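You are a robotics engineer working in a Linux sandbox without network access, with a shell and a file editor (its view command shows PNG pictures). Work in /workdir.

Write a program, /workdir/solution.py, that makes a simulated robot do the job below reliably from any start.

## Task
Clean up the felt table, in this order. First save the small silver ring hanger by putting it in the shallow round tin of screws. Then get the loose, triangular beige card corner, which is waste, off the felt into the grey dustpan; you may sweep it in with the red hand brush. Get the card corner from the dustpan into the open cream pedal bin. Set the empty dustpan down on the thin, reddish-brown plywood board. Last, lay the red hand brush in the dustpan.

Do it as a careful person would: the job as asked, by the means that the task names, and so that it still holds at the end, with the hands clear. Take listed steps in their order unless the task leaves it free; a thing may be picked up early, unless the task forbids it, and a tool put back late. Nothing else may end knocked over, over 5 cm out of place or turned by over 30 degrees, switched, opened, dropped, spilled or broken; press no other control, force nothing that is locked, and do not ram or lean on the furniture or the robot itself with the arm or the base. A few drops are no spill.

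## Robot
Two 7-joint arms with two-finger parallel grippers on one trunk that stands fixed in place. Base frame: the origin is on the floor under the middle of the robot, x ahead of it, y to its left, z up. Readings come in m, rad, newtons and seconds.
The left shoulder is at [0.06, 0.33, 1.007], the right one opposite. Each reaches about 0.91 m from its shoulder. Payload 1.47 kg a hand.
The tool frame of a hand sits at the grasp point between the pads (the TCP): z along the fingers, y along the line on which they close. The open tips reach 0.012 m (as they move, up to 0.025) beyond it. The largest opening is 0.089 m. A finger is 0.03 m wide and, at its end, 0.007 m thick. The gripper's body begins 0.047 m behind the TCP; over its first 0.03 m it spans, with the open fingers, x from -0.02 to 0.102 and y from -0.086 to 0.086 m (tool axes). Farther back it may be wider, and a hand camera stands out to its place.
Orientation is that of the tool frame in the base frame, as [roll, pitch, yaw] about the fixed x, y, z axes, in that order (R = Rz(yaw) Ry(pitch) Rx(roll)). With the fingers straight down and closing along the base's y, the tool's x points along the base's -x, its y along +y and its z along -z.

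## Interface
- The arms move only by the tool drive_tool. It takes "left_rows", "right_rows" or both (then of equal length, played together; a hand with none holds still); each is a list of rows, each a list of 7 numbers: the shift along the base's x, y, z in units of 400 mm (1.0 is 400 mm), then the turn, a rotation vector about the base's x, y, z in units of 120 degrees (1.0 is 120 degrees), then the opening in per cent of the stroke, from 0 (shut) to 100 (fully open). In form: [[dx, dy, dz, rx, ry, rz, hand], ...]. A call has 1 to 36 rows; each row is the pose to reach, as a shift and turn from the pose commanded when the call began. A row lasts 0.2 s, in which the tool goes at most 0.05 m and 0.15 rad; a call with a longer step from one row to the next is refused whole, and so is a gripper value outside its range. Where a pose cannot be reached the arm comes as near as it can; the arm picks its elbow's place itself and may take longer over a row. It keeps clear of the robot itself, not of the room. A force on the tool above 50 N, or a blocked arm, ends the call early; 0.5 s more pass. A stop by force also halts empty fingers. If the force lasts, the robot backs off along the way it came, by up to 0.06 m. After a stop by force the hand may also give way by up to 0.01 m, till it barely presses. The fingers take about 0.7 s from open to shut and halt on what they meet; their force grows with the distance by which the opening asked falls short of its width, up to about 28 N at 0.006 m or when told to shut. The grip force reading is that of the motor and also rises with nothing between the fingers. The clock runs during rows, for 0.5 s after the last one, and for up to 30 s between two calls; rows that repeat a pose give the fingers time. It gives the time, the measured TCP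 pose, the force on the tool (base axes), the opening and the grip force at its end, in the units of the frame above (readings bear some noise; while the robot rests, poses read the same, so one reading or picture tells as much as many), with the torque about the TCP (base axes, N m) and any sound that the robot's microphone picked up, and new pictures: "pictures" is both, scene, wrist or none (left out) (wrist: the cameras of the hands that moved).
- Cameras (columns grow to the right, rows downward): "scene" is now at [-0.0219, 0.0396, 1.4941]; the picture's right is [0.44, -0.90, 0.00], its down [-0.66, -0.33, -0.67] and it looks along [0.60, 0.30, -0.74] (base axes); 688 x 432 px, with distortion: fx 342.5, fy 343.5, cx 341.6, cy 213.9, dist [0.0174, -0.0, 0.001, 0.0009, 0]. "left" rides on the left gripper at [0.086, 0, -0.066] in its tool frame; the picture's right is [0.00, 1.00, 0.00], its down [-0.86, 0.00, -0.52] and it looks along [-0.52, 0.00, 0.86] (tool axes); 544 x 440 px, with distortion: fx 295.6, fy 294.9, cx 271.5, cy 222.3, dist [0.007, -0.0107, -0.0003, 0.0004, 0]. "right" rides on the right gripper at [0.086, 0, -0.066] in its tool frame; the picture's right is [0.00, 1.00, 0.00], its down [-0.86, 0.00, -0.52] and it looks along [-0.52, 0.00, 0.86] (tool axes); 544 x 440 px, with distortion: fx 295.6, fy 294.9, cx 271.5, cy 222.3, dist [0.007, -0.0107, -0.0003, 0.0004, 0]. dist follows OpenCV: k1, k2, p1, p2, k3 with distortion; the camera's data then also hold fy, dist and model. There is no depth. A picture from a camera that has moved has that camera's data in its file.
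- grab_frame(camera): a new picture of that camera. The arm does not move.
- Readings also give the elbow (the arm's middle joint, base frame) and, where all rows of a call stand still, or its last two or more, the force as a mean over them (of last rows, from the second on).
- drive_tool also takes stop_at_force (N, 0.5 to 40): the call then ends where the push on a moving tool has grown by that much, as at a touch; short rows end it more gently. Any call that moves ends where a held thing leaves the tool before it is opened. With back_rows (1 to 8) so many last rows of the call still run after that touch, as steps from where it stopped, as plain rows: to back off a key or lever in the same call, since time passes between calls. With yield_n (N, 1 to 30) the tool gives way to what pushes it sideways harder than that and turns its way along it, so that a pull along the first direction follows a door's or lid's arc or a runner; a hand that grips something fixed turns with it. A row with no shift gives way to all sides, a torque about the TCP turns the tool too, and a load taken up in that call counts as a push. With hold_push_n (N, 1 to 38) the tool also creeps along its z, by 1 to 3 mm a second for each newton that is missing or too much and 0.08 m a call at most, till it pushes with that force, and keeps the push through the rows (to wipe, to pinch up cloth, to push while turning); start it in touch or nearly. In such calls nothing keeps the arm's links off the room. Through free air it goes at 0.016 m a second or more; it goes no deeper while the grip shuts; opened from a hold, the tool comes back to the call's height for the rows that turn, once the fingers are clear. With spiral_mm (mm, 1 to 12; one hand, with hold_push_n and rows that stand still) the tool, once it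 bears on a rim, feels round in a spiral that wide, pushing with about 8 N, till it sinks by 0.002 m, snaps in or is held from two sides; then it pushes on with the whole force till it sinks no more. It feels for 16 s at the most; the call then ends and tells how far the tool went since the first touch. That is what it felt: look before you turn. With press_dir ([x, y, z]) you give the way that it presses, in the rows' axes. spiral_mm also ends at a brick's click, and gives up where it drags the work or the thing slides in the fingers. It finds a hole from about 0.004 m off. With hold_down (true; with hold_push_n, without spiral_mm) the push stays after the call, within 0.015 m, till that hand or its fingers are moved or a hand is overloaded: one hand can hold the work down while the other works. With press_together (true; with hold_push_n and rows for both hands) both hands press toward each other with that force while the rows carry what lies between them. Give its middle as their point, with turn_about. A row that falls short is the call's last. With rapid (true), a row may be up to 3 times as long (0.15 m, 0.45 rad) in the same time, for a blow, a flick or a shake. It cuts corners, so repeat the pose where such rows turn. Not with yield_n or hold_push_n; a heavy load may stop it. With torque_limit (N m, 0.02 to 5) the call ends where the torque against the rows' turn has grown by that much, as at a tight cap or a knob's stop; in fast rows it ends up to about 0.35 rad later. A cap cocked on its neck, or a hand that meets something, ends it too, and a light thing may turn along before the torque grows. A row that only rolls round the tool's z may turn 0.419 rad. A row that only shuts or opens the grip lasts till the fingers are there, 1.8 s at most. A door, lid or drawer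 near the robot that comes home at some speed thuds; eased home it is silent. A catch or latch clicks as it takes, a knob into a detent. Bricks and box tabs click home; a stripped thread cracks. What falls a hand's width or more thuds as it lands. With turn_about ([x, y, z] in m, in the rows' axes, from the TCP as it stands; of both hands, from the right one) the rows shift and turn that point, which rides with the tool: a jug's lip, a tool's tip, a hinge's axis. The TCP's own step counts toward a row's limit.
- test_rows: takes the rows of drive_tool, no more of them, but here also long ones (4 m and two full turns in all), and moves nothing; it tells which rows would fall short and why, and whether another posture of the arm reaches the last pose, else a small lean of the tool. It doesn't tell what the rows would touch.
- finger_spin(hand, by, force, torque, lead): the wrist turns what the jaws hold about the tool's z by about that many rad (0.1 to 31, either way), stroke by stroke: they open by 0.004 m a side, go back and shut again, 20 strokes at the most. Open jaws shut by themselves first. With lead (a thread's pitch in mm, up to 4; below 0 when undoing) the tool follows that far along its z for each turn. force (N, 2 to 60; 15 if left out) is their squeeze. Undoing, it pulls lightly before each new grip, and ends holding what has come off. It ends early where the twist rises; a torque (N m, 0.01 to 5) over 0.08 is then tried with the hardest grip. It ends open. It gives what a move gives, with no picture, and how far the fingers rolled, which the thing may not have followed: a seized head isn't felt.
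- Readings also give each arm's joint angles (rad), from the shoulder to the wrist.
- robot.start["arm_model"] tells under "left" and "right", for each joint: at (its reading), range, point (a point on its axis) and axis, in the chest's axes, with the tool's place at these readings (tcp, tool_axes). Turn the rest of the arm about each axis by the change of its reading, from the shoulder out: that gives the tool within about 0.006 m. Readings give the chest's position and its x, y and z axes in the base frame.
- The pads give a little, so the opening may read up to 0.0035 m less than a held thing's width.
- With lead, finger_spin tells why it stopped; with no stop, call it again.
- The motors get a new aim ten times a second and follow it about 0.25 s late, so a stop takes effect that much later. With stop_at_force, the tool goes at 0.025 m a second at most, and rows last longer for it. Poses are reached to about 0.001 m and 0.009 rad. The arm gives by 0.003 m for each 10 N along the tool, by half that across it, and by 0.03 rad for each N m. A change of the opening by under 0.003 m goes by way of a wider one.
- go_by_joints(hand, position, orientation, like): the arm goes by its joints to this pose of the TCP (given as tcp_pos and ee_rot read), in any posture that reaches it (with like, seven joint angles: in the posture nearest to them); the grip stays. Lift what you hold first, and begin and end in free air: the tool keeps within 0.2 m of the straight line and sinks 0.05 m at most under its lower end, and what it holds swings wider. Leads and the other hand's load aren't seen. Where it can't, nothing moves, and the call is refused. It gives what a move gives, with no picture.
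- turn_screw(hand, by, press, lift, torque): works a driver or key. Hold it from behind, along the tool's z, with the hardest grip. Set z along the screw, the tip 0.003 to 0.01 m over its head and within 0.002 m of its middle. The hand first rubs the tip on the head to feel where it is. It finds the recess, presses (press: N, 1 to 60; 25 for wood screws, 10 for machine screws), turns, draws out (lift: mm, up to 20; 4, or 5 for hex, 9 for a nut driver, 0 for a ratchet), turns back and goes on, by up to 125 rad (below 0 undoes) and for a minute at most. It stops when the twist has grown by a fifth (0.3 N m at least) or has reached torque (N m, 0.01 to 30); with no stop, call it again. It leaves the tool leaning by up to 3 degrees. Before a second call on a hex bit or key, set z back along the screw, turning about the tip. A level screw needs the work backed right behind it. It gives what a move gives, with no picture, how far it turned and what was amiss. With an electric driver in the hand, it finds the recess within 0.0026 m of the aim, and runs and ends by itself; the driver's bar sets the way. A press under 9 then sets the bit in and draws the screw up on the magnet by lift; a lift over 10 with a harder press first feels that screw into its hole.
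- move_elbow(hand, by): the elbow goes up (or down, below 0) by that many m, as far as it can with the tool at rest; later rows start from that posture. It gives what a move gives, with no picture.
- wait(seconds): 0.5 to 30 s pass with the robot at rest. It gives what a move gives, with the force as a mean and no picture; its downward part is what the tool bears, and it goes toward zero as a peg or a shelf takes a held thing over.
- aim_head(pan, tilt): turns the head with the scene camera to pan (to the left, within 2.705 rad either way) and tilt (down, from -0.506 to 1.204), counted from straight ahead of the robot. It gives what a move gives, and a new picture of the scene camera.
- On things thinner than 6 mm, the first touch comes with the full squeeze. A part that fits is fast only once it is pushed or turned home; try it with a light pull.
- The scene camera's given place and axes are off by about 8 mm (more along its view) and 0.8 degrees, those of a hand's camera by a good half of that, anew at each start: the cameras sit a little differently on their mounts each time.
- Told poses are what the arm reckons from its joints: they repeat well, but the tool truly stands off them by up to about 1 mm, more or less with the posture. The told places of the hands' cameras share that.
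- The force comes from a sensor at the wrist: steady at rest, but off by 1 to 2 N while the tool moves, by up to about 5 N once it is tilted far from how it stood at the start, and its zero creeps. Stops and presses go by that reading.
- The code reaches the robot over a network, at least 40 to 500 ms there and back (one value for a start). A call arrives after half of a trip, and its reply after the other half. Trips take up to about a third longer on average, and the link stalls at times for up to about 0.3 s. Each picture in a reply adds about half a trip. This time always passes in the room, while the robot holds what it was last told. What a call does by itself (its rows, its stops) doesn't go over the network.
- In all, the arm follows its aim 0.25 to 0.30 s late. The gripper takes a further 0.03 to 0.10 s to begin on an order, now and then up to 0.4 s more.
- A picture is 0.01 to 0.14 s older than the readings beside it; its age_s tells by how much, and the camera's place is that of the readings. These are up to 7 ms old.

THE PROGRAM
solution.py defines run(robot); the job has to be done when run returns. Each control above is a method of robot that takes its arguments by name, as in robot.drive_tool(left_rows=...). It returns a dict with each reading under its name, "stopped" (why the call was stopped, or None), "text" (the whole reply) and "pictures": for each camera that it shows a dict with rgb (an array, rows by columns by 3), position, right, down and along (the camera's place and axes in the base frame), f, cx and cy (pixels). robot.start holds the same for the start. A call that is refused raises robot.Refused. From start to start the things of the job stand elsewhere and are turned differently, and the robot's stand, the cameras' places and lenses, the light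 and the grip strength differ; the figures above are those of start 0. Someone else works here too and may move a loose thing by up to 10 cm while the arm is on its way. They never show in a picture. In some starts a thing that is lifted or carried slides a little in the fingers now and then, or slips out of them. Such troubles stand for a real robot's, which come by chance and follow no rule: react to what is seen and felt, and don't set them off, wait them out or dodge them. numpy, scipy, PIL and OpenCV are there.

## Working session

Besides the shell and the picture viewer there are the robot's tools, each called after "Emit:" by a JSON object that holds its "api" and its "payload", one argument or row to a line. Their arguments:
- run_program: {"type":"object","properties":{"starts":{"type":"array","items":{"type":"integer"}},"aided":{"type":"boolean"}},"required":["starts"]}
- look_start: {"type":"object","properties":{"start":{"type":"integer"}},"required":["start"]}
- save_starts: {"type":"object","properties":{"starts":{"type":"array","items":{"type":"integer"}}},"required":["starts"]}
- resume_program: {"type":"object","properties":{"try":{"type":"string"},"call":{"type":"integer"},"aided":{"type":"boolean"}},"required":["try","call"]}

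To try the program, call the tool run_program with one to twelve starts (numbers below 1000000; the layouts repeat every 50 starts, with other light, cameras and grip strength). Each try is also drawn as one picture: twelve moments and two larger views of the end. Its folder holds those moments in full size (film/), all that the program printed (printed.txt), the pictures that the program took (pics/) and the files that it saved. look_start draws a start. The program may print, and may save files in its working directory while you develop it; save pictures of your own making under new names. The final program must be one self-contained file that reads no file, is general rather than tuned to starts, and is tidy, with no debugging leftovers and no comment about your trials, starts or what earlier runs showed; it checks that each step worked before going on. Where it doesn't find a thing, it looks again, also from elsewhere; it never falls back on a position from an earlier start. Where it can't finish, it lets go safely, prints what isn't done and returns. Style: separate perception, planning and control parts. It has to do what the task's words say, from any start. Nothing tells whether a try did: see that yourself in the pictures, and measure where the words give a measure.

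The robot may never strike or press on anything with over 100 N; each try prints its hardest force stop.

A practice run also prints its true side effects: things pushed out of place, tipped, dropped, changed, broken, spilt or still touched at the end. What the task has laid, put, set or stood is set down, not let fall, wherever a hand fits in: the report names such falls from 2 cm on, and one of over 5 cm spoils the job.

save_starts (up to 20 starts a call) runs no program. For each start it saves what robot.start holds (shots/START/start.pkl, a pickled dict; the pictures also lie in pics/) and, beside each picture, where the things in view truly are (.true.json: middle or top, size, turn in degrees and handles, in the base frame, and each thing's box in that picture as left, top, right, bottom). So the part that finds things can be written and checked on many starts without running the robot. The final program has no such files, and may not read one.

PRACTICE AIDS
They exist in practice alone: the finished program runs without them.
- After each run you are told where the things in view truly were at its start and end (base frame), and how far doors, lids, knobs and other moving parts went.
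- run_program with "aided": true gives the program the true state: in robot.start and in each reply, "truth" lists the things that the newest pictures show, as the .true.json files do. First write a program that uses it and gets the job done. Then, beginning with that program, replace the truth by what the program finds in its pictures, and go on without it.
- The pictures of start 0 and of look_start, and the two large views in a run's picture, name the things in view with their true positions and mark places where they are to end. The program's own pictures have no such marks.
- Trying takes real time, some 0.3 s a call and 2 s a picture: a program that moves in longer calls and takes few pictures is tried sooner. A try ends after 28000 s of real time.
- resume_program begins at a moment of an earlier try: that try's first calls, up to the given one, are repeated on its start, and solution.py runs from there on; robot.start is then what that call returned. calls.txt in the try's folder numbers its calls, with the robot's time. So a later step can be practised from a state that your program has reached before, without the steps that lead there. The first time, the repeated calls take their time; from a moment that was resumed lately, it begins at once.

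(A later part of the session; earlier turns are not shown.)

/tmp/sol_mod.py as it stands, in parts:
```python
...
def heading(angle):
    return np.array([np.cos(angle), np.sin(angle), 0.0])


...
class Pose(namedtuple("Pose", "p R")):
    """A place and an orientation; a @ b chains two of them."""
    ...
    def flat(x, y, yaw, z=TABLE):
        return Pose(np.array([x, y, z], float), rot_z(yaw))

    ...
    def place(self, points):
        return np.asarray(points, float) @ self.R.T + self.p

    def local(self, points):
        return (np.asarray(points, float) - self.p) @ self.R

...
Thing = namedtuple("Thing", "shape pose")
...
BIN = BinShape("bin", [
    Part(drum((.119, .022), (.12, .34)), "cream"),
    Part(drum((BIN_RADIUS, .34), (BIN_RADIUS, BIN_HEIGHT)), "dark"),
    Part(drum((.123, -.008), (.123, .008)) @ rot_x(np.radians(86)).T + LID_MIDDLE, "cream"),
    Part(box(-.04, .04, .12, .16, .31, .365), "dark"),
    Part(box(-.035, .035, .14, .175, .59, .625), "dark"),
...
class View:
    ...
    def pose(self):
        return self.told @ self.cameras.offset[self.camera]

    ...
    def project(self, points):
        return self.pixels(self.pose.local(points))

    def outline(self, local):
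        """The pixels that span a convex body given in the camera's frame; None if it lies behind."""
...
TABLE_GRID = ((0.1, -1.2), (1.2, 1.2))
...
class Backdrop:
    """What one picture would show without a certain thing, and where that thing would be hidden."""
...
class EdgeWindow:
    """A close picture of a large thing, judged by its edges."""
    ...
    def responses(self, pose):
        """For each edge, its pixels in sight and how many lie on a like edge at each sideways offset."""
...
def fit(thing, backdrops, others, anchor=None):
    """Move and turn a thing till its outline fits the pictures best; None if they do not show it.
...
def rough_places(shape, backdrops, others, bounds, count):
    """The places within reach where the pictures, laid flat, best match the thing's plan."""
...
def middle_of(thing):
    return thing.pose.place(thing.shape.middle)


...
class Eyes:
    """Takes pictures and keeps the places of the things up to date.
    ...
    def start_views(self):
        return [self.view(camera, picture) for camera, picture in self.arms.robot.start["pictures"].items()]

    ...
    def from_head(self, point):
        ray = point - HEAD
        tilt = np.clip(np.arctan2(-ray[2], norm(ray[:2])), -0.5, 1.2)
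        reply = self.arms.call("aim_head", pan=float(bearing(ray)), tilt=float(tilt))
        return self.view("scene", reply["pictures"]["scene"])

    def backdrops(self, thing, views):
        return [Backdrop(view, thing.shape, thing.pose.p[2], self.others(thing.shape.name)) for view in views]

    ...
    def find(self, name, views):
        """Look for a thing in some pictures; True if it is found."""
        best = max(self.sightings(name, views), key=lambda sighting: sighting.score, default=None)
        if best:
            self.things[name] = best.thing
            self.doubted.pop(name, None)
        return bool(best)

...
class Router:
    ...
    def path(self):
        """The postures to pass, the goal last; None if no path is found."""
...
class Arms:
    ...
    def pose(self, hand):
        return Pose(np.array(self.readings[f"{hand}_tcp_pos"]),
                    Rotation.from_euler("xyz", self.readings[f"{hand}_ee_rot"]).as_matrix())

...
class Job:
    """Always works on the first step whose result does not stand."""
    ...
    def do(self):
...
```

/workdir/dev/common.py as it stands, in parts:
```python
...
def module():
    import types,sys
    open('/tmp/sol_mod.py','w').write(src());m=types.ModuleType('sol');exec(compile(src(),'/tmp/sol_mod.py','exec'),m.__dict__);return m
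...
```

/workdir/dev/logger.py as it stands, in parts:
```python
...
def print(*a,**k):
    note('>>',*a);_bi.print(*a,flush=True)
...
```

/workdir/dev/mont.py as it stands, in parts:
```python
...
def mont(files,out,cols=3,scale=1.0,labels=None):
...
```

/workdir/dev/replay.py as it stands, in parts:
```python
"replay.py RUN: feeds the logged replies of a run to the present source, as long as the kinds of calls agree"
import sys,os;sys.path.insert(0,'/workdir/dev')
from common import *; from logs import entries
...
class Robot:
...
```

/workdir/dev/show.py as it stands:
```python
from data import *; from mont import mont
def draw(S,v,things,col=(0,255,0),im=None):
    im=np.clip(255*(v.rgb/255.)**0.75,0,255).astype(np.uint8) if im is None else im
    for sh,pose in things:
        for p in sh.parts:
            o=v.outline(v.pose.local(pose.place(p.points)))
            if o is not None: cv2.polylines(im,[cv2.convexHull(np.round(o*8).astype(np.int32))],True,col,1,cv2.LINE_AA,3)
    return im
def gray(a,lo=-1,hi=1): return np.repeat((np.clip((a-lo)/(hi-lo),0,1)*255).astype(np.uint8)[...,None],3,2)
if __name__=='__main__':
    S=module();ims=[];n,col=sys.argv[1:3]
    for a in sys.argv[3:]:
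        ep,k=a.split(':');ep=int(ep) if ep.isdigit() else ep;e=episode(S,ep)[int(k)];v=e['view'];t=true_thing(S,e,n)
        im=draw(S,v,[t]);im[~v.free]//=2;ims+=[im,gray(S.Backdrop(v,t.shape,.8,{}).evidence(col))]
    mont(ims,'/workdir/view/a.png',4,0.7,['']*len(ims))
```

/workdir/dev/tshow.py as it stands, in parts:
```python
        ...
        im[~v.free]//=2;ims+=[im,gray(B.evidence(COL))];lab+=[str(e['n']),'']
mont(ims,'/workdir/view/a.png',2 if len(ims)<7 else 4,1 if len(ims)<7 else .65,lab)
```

```bash
cd /workdir/dev; cat > /tmp/r1.py <<'E'
import sys;sys.path.insert(0,'/workdir/dev')
from replay import *
S=module();np.set_printoptions(precision=3,suppress=True,linewidth=200)
robot=Robot('020_start10');job=S.Job(robot);eyes=job.eyes
views=eyes.start_views()
for a in (0.85,.2,-.45): views.append(eyes.from_head(0.6*S.heading(a)+S.TABLE*S.UP))
def show(views):
    B=eyes.backdrops(S.Thing(S.BIN,S.Pose.flat(0,0,0)),views)
    for st in S.rough_places(S.BIN,B,{},(np.array(S.TABLE_GRID[0]),np.array(S.TABLE_GRID[1])),4):
        s=S.fit(st,B,{})
        print(st.pose.p,round(np.degrees(st.pose.yaw)),'->',s and (s.thing.pose.p,round(np.degrees(s.thing.pose.yaw)),np.array(s[1:])))
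    s=S.fit(S.Thing(S.BIN,S.Pose.flat(.336,.566,np.radians(161))),B,{});print('truth',s.thing.pose.p,np.array(s[1:]))
    print([v.close for v in views])
show(views);eyes.find('bin',views)
views.append(eyes.from_head(S.middle_of(eyes.things.pop('bin'))));show(views)
ims=[]
for v in views:
    im=v.rgb.copy();
    for th,c in ((S.Thing(S.BIN,S.Pose.flat(.336,.566,np.radians(161))),(0,255,0)),):
        for part in S.BIN.parts:
            o=v.outline(v.pose.local(th.pose.place(part.points)))
            if o is not None: cv2.polylines(im,[cv2.convexHull(o.astype(np.int32))],True,c,1)
    im[~v.free]//=3
    ims.append(cv2.resize(im,(516,324)))
ims+= [ims[0]*0]*(9-len(ims))
cv2.imwrite('/workdir/view/a.png',np.vstack([np.hstack(ims[i:i+3]) for i in (0,3,6)])[...,::-1])
E
OMP_NUM_THREADS=1 timeout 300 python3 /tmp/r1.py
```

```text
[0.724 0.9   0.8  ] 30 -> (array([0.563, 0.767, 0.8  ]), -69, array([23987.2  ,     0.892,     0.262,     0.563]))
[0.652 0.852 0.8  ] 30 -> (array([0.539, 0.742, 0.8  ]), 56, array([25035.722,     0.838,     0.28 ,     0.726]))
[0.352 0.6   0.8  ] -165 -> (array([0.338, 0.572, 0.8  ]), 161, array([74578.698,     0.909,     0.659,     0.912]))
[0.604 1.044 0.8  ] -105 -> (array([0.495, 0.778, 0.8  ]), -99, array([20808.765,     0.848,     0.019,     0.654]))
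truth [0.339 0.571 0.8  ] [73947.659     0.908     0.665     0.912]
[False, False, False, False, False, False]
[0.58  0.948 0.8  ] -165 -> (array([0.526, 0.745, 0.8  ]), 61, array([26260.645,     0.817,     0.046,     0.764]))
[0.616 1.02  0.8  ] -165 -> (array([0.55 , 0.779, 0.8  ]), -124, array([23566.239,     0.858,     0.048,     0.573]))
[0.676 0.972 0.8  ] 165 -> (array([0.563, 0.784, 0.8  ]), -124, array([25014.143,     0.873,     0.134,     0.554]))
[0.724 0.912 0.8  ] 105 -> (array([0.584, 0.792, 0.8  ]), -114, array([24459.529,     0.884,     0.179,     0.525]))
truth [0.339 0.571 0.8  ] [83493.867     0.904     0.626     0.912]
[False, False, False, False, False, False, False]
```

View /workdir/view/a.png

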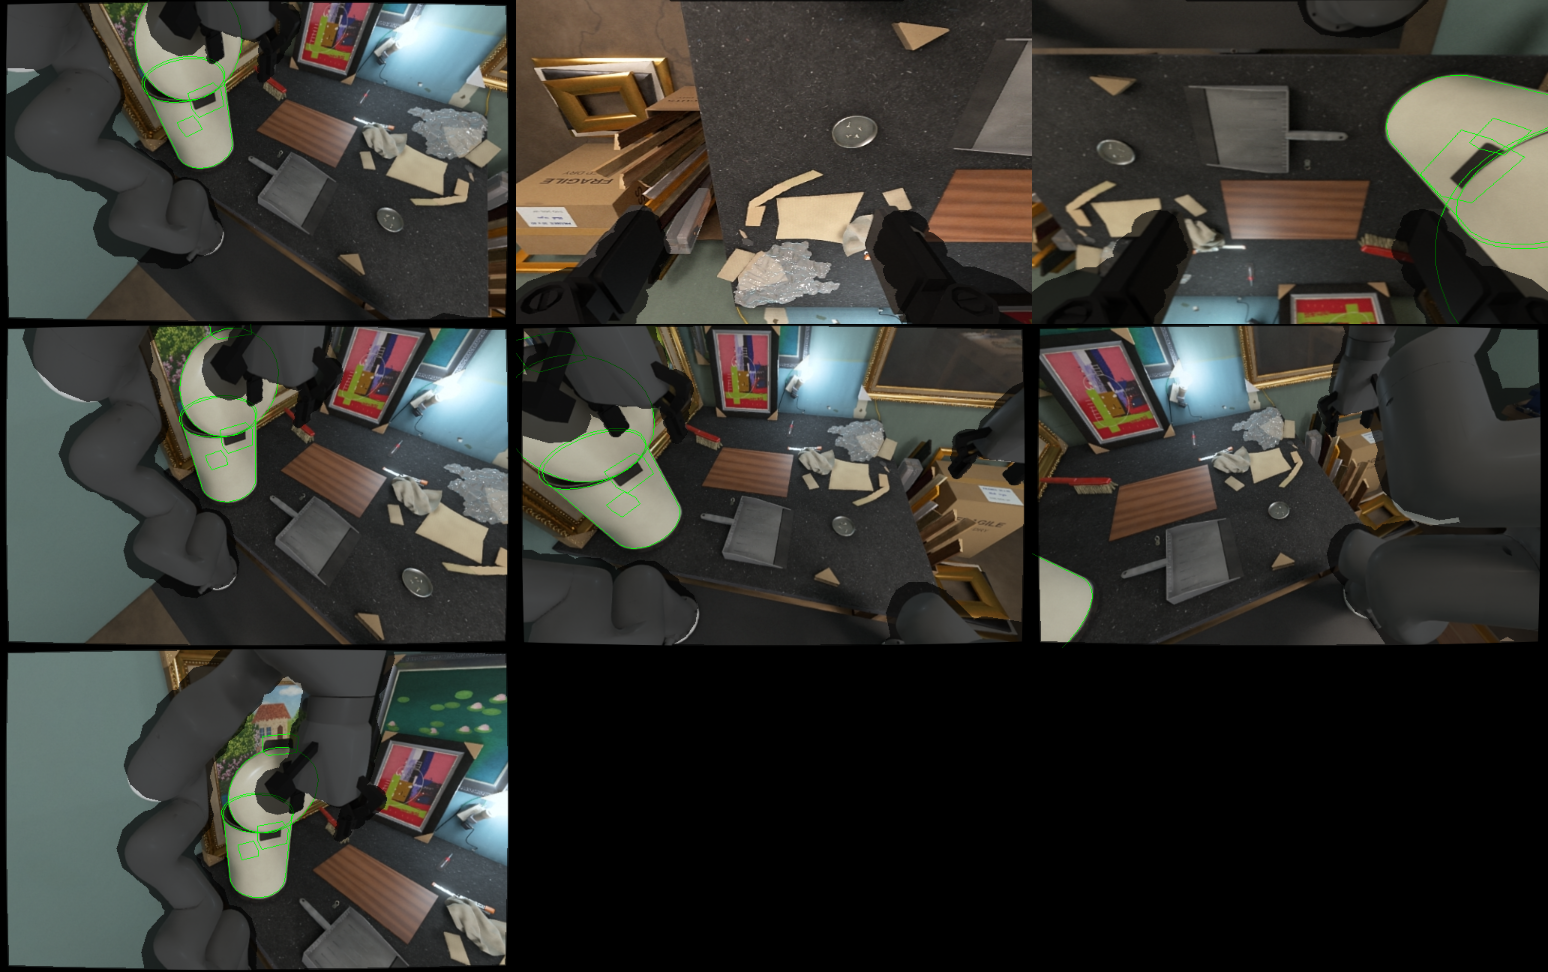

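```bash
cd /workdir; sed -n '/put card bin/,$p' runs/020_start12/log.txt | cut -c1-220 | grep -v "go_by" | head -120
```

```text
(no output)
```

```bash
cd /workdir; sed -n '/put card dustpan/,$p' runs/020_start12/log.txt | cut -c1-220 | grep -v "go_by.*F\[[^]]*\] $" | head -130
```

```text
===== put card dustpan
 43   70.1 go_by l p[0.41  0.045 0.99 ] w0.0407 g27 F[ 0.5  0.1 -0.3]  [card (0.409, 0.063, 0.979, 40.0, 4) rel[-0.003 -0.017  0.012]]
 44   71.4 go_by l p[0.366 0.185 0.943] w0.0407 g27 F[ 0.1  0.3 -0.2]  [card (0.364, 0.202, 0.932, 45.0, 0) rel[-0.002 -0.017  0.011]]
 45    0.0 grab_ left
  find dustpan NO
 46   73.3 drive l p[0.366 0.186 0.944] w0.0407 g27 F[ 0.3  0.  -0.2]  [card (0.364, 0.204, 0.933, 45.0, 0) rel[-0.002 -0.018  0.011]]
>> Trying again: the dustpan is not where it was.
===== look dustpan None
 47    0.0 grab_ left
  find dustpan NO
 48   74.8 aim_h 
  find dustpan 5/0
===== put card dustpan
 49   76.5 go_by l p[0.368 0.187 0.944] w0.0407 g27 F[ 0.   0.1 -0.8]  [card (0.373, 0.204, 0.933, 20.0, 0) rel[-0.003 -0.018  0.011]]
 50   77.8 go_by l p[0.368 0.187 0.944] w0.0407 g27 F[-0.1  0.2 -0.3]  [card (0.381, 0.2, 0.933, -5.0, 0) rel[-0.002 -0.018  0.011]]
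 51   79.1 go_by l p[0.37  0.187 0.944] w0.0407 g27 F[0.2 0.2 0.1]  [card (0.387, 0.194, 0.932, -30.0, 0) rel[-0.002 -0.018  0.011]]
 52   80.4 go_by l p[0.371 0.188 0.944] w0.0407 g26 F[0.3 0.  0. ]  [card (0.39, 0.187, 0.932, -55.0, 0) rel[-0.002 -0.018  0.012]]
 53   81.7 go_by l p[0.372 0.188 0.944] w0.0407 g26 F[ 0.4  0.2 -0.5]  [card (0.389, 0.179, 0.933, -80.0, 0) rel[-0.002 -0.019  0.011]]
 54   83.0 go_by l p[0.374 0.188 0.944] w0.0407 g27 F[-0.2  0.3 -0.2]  [card (0.386, 0.173, 0.932, -105.0, 1) rel[-0.003 -0.019  0.012]]
 55    0.0 grab_ left
  find dustpan 4/1
 56   84.7 drive l p[0.369 0.185 0.868] w0.0407 g27 F[0.3 0.6 0. ]  [card (0.381, 0.171, 0.857, -105.0, 0) rel[-0.003 -0.018  0.011]]
 57    0.0 grab_ left
  find dustpan 3/-0
 58   87.4 drive l p[0.368 0.188 0.829] w0.0407 g27 F[-0.2  0.6  0.8] STOP stopped in row 3 (left hand): the force on the tool changed by as much as was asked; the commanded pose now li [card (0.38, 0.173, 0.818, -105.0,
 59   88.8 drive l p[0.367 0.187 0.829] w0.0608 g0 F[0.1 0.4 0.1] 
 60   90.7 drive l p[0.366 0.188 0.944] w0.0608 g0 F[ 0.1  0.  -0.3] 
===== look card None
 61    0.0 grab_ left
  find dustpan NO
  DOUBT {'dustpan'}
  find card NO
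 62   92.2 aim_h 
  find card NO
  vantage [0.364 0.184 0.8  ] 0.48 left 0.1s
 63   93.9 drive l p[0.366 0.189 0.943] w0.0889 g0 F[ 0.4  0.1 -0.2] 
 66    0.0 grab_ left
  find card NO
===== look card None
 67    0.0 grab_ left
  find card NO
  in bin 0
 68  100.1 aim_h 
  find card NO
  in bin 0
  vantage [0.322 0.586 0.82 ] 0.54 left 0.1s
 69  103.2 drive l p[0.403 0.235 1.183] w0.0889 g0 F[ 0.  -0.1 -0.2] 
  route 2 0.03 [0.06  0.048] 0.0s
 73    0.0 grab_ left
  find card NO
  in bin 0
  vantage [0.359 0.181 0.8  ] 0.48 left 0.1s
 74  110.7 drive l p[0.303 0.604 1.267] w0.0889 g0 F[-0.2  0.3 -0.1] 
  route 2 0.03 [0.047 0.08 ] 0.1s
 78    0.0 grab_ left
  find card NO
  in bin 0
  vantage [ 0.592 -0.016  0.8  ] 0.48 left 0.1s
 79  118.9 drive l p[0.381 0.167 1.187] w0.0889 g0 F[ 0.1  0.1 -0.1] 
 83    0.0 grab_ left
  find card NO
  in bin 0
  vantage [0.523 0.457 0.8  ] 0.48 left 0.1s
 84  126.4 drive l p[0.551 0.061 1.178] w0.0889 g0 F[ 0.2  0.2 -0.1] 
 88    0.0 grab_ left
  find card NO
  in bin 0
  vantage [ 0.556 -0.053  0.8  ] 0.48 left 0.1s
 89  134.2 drive l p[0.514 0.393 1.183] w0.0889 g0 F[ 0.3 -0.2 -0.8] 
 91    0.0 grab_ left
  find card NO
  in bin 0
  vantage [ 0.577 -0.049  0.8  ] 0.48 left 0.1s
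 92  140.5 drive l p[ 0.504 -0.015  1.183] w0.0889 g0 F[0.3 0.1 0.1] 
 94    0.0 grab_ left
  find card NO
  in bin 0
  vantage [0.187 0.555 0.8  ] 0.48 left 0.1s
 95  144.8 drive l p[ 0.526 -0.011  1.182] w0.0889 g0 F[ 0.  -0.2 -0.5] 
  route 3 0.03 [0.08  0.067] 0.4s
101    0.0 grab_ left
  find card NO
  in bin 0
  vantage [0.44 0.54 0.8 ] 0.48 left 0.1s
102  154.8 drive l p[0.128 0.65  1.172] w0.0889 g0 F[ 0.2 -0.1 -0.4] 
  route 4 0.03 [0.067 0.08 ] 0.2s
108    0.0 grab_ left
  find card NO
  in bin 0
  vantage [0.2   0.607 0.8  ] 0.48 left 0.0s
109  165.6 drive l p[0.465 0.35  1.137] w0.0889 g0 F[ 0.5 -0.2 -0.8] 
  route 4 0.03 [0.08  0.069] 0.2s
  route 2 0.03 [0.048 0.069] 0.2s
115    0.0 grab_ left
  find card NO
  in bin 0
  vantage [ 0.204 -0.328  0.8  ] 0.48 left 0.1s
116  176.7 drive l p[0.091 0.633 1.171] w0.0889 g0 F[ 0.  -0.1 -0.2] 
  route 3 0.03 [0.069 0.08 ] 0.3s
124    0.0 grab_ left
  find card NO
  in bin 0
  vantage [0.671 0.636 0.8  ] 0.48 left 0.1s
125  189.6 drive l p[ 0.245 -0.251  1.178] w0.0889 g0 F[ 0.3  0.1 -0.3] 
130    0.0 grab_ left
  find card NO
  in bin 0
  vantage [0.24 0.68 0.8 ] 0.48 left 0.0s
131  201.7 drive l p[0.646 0.445 1.137] w0.0889 g0 F[ 0.6  0.4 -0.6] 
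  route 3 0.03 [0.079 0.038] 0.2s
136  208.6 go_by l p[0.244 0.418 1.311] w0.0889 g0 F[ 0.4 -0.3 -0.5] dq[ 0.21 -0.15  0.05 -0.01 -0.14  0.04  0.2 ] 
  route 3 0.03 [0.08  0.038] 0.2s
141    0.0 grab_ left
  find card NO
  in bin 0
  vantage [0.38 0.7  0.8 ] 0.48 None 0.0s
  vantage [0.741 0.629 0.8  ] 0.48 left 0.1s
142  217.0 drive l p[0.299 0.585 1.172] w0.0889 g0 F[ 0.1 -0.4 -0.3] 
  route 3 0.03 [0.042 0.05 ] 0.3s
143  219.8 go_by l p[0.311 0.584 1.135] w0.0889 g0 F[ 0.8 -0.7 -0.4] dq[-0.19 -1.28  1.31 -0.08 -1.12  0.42  0.72] STOP stopped (left hand): the arm was blocked; the commanded pose is now the measured one [bin (0.344, 0.
>> Trying again: a move was stopped on its way.
===== look card None
144    0.0 grab_ left [bin (0.342, 0.579, 0.98, -73.0, 4)]
  find card NO
  in bin 0
145  222.7 aim_h  [bin (0.338, 0.523, 0.972, -45.0, 0)]
  find card NO
  in bin 0
  vantage [0.338 0.526 0.82 ] 0.54 left 0.1s
146  225.6 drive l p[0.311 0.582 1.135] w0.0889 g0 F[ 1.7 -1.7 -0.5] 
```

```bash
cd /workdir/dev; cat pv.py tshow.py; OMP_NUM_THREADS=1 timeout 100 python3 pv.py 020_start12 card 3 0.9 45 55 57 61 66 78
```

```text
"pv.py RUN NAME cols scale n1 n2 ...: pictures by log number, with the true place of NAME ringed (last known truth at or after it)"
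from logs import *
run,name,cols,scale,*ns=sys.argv[1:];es=entries(run);ims=[];L=[]
for n in ns:
    k=[i for i,e in enumerate(es) if e['n']==int(n)][0];e=es[k];p=loadpic(e['file']);im=np.clip(255*(p['rgb']/255.)**.8,0,255).astype(np.uint8)
    t=[x['T'][name] for x in es[k:]+es[k::-1] if name in x['T']]
    if t: u=proj(p,t[0]['centre']);cv2.circle(im,tuple(int(a) for a in u),int(.03*p['f']/np.linalg.norm(p['position']-t[0]['centre']))+5,(0,255,0),1)
    ims.append(im);L.append(n+' '+os.path.basename(e['file'])[:-4])
mont(ims,'/workdir/view/a.png',int(cols),float(scale),L)
"replay a logged run through Eyes and draw some pictures: tshow.py RUN NAME COLOUR log-numbers... (green truth, red fit from truth, blue find)"
import sys
RUN,NAME,COL,*NUMS=sys.argv[1:];sys.argv=sys.argv[:1]
from ttrack import *; from show import draw,gray; from mont import mont
es=raw(RUN);A=FakeArms();E=S.Eyes(A);ims=[];lab=[]
for k,e in enumerate(es):
    A.e=e;c=A.carried();A.load=S.Load(c[0].shape,None) if c else None
    if e['stage']!='survey': E.things={n:true_thing(S,e,n) for n in S.STANCES if resting(e,n) or n==NAME}
    v=E.view(e['camera'],e['pic'])
    if str(e['n']) in NUMS:
        t=true_thing(S,e,NAME);B=S.Backdrop(v,t.shape,t.pose.p[2],E.others(NAME));s=S.fit(t,[B],E.others(NAME),t.pose)
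        im=draw(S,v,E.things.values())
        if s: im=draw(S,v,[s.thing],(255,0,0),im)
        print(e['n'],s and np.round([*err(s.thing,t),*s[1:]],2).tolist(),[np.round([*err(s.thing,t),*s[1:]],2).tolist() for s in E.sightings(NAME,[v])])
        if E.find(NAME,[v]): im=draw(S,v,[E.things[NAME]],(0,128,255),im)
        im[~v.free]//=2;ims+=[im,gray(B.evidence(COL))];lab+=[str(e['n']),'']
mont(ims,'/workdir/view/a.png',2 if len(ims)<7 else 4,1 if len(ims)<7 else .65,lab)
```

View /workdir/view/a.png

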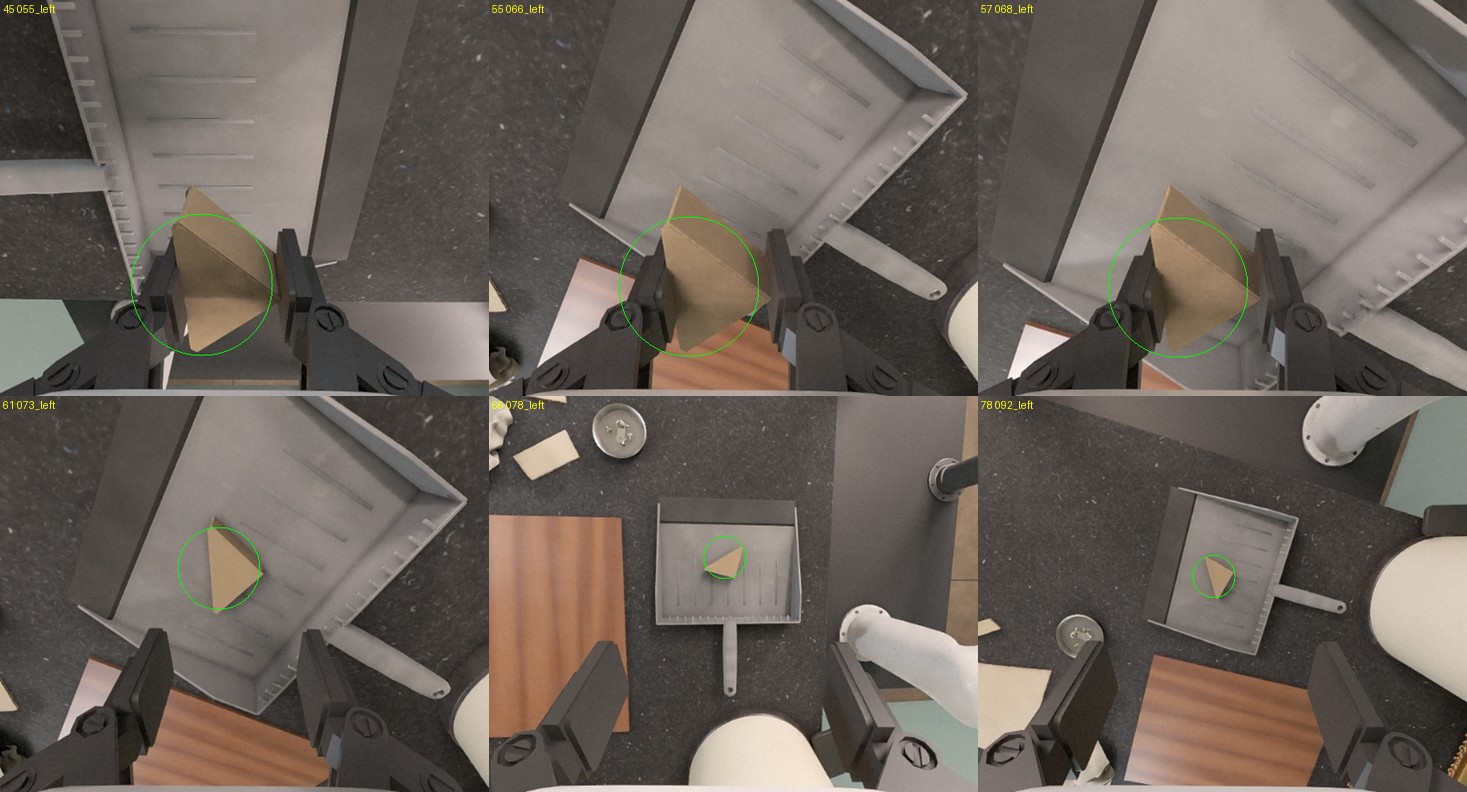

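```bash
cd /workdir/dev; cat > /tmp/r2.py <<'E'
import sys;sys.path.insert(0,'/workdir/dev')
from replay import *
from show import draw,gray; from mont import mont
np.set_printoptions(precision=2,suppress=True,linewidth=200)
import types
S=module();rec=[]
v0=S.Eyes.view
def view(s,c,p):
    v=v0(s,c,p);rec.append((s.arms.robot.k,v,dict(s.things),dict(s.doubted),s.arms.load));return v
S.Eyes.view=view
robot=Robot('020_start12',63);job=S.Job(robot)
try: job.do()
except Diverged as e: print(e)
ims=[]
for k,v,things,dbt,load in rec:
    if k in (45,47,55,57,61):
        t=things['dustpan'];others={n:x for n,x in things.items() if n not in ('dustpan','card')}
        B=S.Backdrop(v,t.shape,t.pose.p[2],others);s=S.fit(t,[B],others,t.pose);W=S.EdgeWindow(B,t)
        ins,al=W.responses(s.thing.pose);met=al[:,abs(W.OFFSETS)<.0025].max(1)
        print(k,s.thing.pose.p,np.degrees(s.thing.pose.yaw),np.array(s[1:]));print(ins.round());print((met/np.maximum(ins,1)));print(1000*W.OFFSETS[al.argmax(1)]*(ins>5))
        im=v.rgb.copy()
        for a,b in t.shape.edges:
            u=v.project(s.thing.pose.place([a,b])).astype(int);cv2.line(im,tuple(u[0].tolist()),tuple(u[1].tolist()),(255,0,0),1)
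        im[~B.open]//=2
        if k!=47: ims+=[im,gray(np.hypot(*v.edges)*2-1)]
mont(ims,'/workdir/view/a.png',4,.75,['']*10)
E
OMP_NUM_THREADS=1 timeout 300 python3 /tmp/r2.py
```

```text
Trying again: the dustpan is not where it was.
(63, 'drive_tool')
45 [0.38 0.24 0.8 ] -89.83008930922496 [18257.93     0.68     1.       0.73]
[  0.   0.   0.  26.   0.   0.   0.   0.  57.  79. 112.  99.  45.  68.  90.  83.  54.  69.  91.  84.  93.   8. 100.   0.]
[0.   0.   0.   1.01 0.   0.   0.   0.   1.02 0.76 0.83 0.95 0.95 0.99 0.98 0.98 0.11 0.25 0.09 0.17 0.98 1.   0.98 0.  ]
[-0. -0. -0.  4. -0. -0. -0. -0. -1. -2. -3. -3.  1.  5.  5.  0.  6.  5.  4.  4.  1.  1.  0. -0.]
47 [0.37 0.24 0.8 ] -90.00000000000001 [18609.21     0.67     1.       0.75]
[  0.   0.   0.  30.   0.   0.   0.   0.  54.  79. 111.  98.  48.  68.  89.  82.  54.  69.  91.  83.  93.  16. 100.   0.]
[0.   0.   0.   0.91 0.   0.   0.   0.   0.99 0.78 0.83 0.99 0.97 0.99 0.98 0.99 0.11 0.   0.12 0.22 0.98 0.99 0.99 0.  ]
[-0. -0. -0.  4. -0. -0. -0. -0. -2. -2. -3. -2.  0.  5.  5.  5.  5.  5.  4.  4.  1.  0.  0. -0.]
55 [0.37 0.23 0.8 ] -89.49026792767484 [19506.18     0.71     1.       0.73]
[ 86.  80.   0.   0.   0.   0.  31.  62. 127.  94.  47.   0.  32.  96.  74.  58.   0.  94.  78.  61.  71.  66.  68.  63.]
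[0.95 1.12 0.   0.   0.   0.   0.74 0.64 0.98 0.65 0.24 0.   0.98 0.97 0.97 0.96 0.   0.3  0.31 0.67 0.98 0.79 0.99 0.94]
[ 2.  5. -0. -0. -0. -0. -4. -4. -3. -4. -4. -0.  5.  5.  4.  3. -0.  4.  3.  2.  1.  0.  1.  2.]
57 [0.37 0.24 0.8 ] -90.16991069077508 [16238.5      0.73     1.       0.61]
[  0.   9.   0.   0.   0.  30.  14.  83.   0. 125.   8.   0.  36. 135.  92.  67.   0. 127. 102.  73.  92.   0.  12.  42.]
[0.   0.16 0.   0.   0.   0.39 1.13 0.94 0.   0.19 0.14 0.   0.99 0.99 0.99 0.99 0.   0.72 0.67 0.65 0.61 0.   1.93 1.02]
[ -0.   8.  -0.  -0.  -0.  -4.  -5.  -3.  -0.  -9. -10.  -0.   1.   1.   0.   0.  -0.   0.   0.   0.   4.  -0.   2.   2.]
61 [0.37 0.24 0.8 ] -90.16991069077508 [21971.99     0.56     1.       0.96]
[ 84. 108.   0.   0.  52.  45.  26.  62. 122.  91.  12.  56.  40.  94.  72.  57.   0. 101.  77.  60.  70.  64.  67.  62.]
[0.21 0.7  0.   0.   0.98 1.1  0.86 0.98 0.29 0.33 0.   0.7  0.98 0.97 0.97 0.97 0.   0.15 0.5  0.33 0.98 0.89 0.99 0.95]
[ 3.  3.  0. -0.  3. -2. -1. -2. -4. -5. -7. -4.  4.  4.  4.  4. -0.  3.  3.  3.  1.  1.  0.  2.]
```

View /workdir/view/a.png

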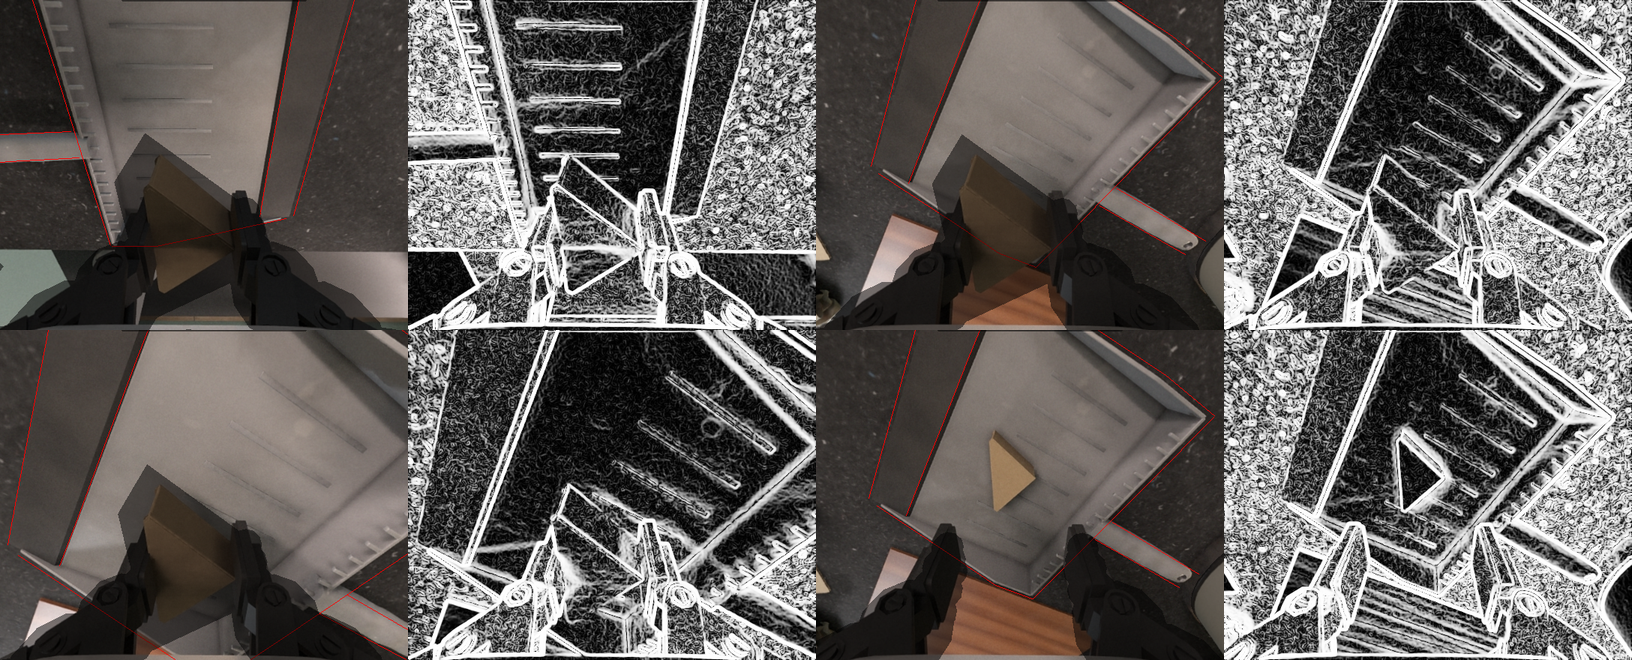

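```bash
cd /workdir/dev; cat ttrack.py logs.py | head -120; ls ../runs
```

```text
"replay logged runs through Eyes"
from data import *
S=module()
class FakeArms:
    load=None
    def balls(s): c,r=balls_of(S,s.e['readings']);return c,r/1.1
    def carried(s):
        if not s.e['load']: return []
        h,n,p,R=s.e['load'];r=s.e['readings'];tool=S.Pose(np.array(r[h+'_tcp_pos']),S.Rotation.from_euler('xyz',r[h+'_ee_rot']).as_matrix());return [S.Thing(S.STANCES[n][0],tool@S.Pose(p,R))]
def err(th,tr):
    sym={'board':np.pi,'tin':1e-6}.get(th.shape.name,2*np.pi);d=(th.pose.yaw-tr.pose.yaw+sym/2)%sym-sym/2
    return np.linalg.norm((S.middle_of(th)-S.middle_of(tr))[:2])*1000,np.degrees(d)
for ep in sys.argv[1:]:
    es=raw(ep);A=FakeArms();E=S.Eyes(A);V=[];t0=time.time();o=ep+':';last={};prev=None
    for k,e in enumerate(es):
        A.e=e;c=A.carried();A.load=S.Load(c[0].shape,None) if c else None
        if prev and not c: E.expect(*prev[0])
        prev=c;v=E.view(e['camera'],e['pic'])
        if e['stage']=='survey':
            V.append(v)
            if es[k+1]['stage']!='survey':
                for n in S.LEAST: E.find(n,V)
                E.map_room(V);o+=' survey '+' '.join('%s %.0f/%.0f'%(n[:3],*err(t,true_thing(S,e,n))) for n,t in E.things.items())+'\n  '
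            continue
        st=e['stage'];f={'take':st[1],'put':st[2],'done':st[1],'look':st[1],'mishap':st[1]}.get(st[0])
        if st[0]=='done' and st[2] in('tin','bin'): E.things.pop(f,None);f=st[2]
        if f and not(A.load and A.load.shape.name==f):
            ok=E.find(f,[v],everywhere=not E.knows(f))
            if e['camera']!='scene' or ok: o+=' %s:%s'%(e['tag'][-5:-2]+st[0][0]+f[:3],'%.0f/%.0f'%err(E.things[f],true_thing(S,e,f))+('' if E.things[f].shape is S.STANCES[f][0] else '*') if ok else 'NO(%.1f)'%(E.share_seen(f,[v]) if f in E.things else -1))
        d0=set(E.doubted);E.review([v],f);E.map_room([v])
        for n,t in E.others(f).items():
            a=err(t,true_thing(S,e,n))
            if (a[0]>12 or abs(a[1])>6) and last.get(n)!=a: o+=' [%s %s %.0f/%.0f]'%(e['tag'][-5:],n,*a)
            last[n]=a
        if E.doubted-d0: o+=' [%s DOUBT %s]'%(e['tag'][-5:],E.doubted-d0)
    W=truth_wall(S,{'dustpan':true_thing(S,es[0],'dustpan')})[0]
    print(o,'wall %.0f'%(1000*(E.walls[0].offset-W.offset)),'%.0fs'%(time.time()-t0),flush=True)
import sys,time; sys.path.insert(0,'/workdir/dev')
from common import *; from mont import mont
def entries(run):
    "logged pictures of a run, each with its picture dict"
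    L=pickle.load(open(f'/workdir/runs/{run}/pics.pkl','rb'));files=sorted(glob.glob(f'/workdir/runs/{run}/pics/*.json'));meta=[(f,json.load(open(f))) for f in files];out=[];used=set()
    for e in L:
        c=[f for f,m in meta if f not in used and f.endswith(e['camera']+'.json') and np.abs(np.array(m['position'])-e['position']).max()<3e-4 and np.abs(np.array(m['along'])-e['along']).max()<1e-3]
        if c:
            f=min(c,key=lambda f:abs(int(os.path.basename(f).split('_')[0])-e['n']));used.add(f);e['file']=f[:-5]+'.png';e['T']={NAMES.get(t['name'],t['name']):t for t in e['truth'] or []};out.append(e)
    return out
if __name__=='__main__':
    fs=[];lab=[]
    kind,name=sys.argv[1:3]
    for run in sys.argv[5:]:
        for e in entries(run):
            if e['stage'] and e['stage'][0] in kind.split(',') and e['stage'][1]==name: fs.append(e['file']);lab.append(run[9:]+' '+os.path.basename(e['file'])[:-4]+' '+e['stage'][0])
    mont(fs,'/workdir/view/a.png',int(sys.argv[3]),float(sys.argv[4]),lab);print(len(fs))
003_start1
004_start1
005_start18
006_start18
007_start18
008_start13
009_start1
010_start4
011_start14
011_start4
012_start4
013_start15
013_start16
013_start2
013_start22
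013_start27
013_start33
013_start8
013_start9
014_start8
014_start9
015_start16
015_start17
015_start26
015_start32
015_start35
015_start38
016_start17
016_start26
016_start35
016_start8
017_start1
017_start3
018_start2
018_start3
019_start3
019_start4
019_start5
019_start6
020_start10
020_start11
020_start12
020_start7
020_start8
020_start9
```

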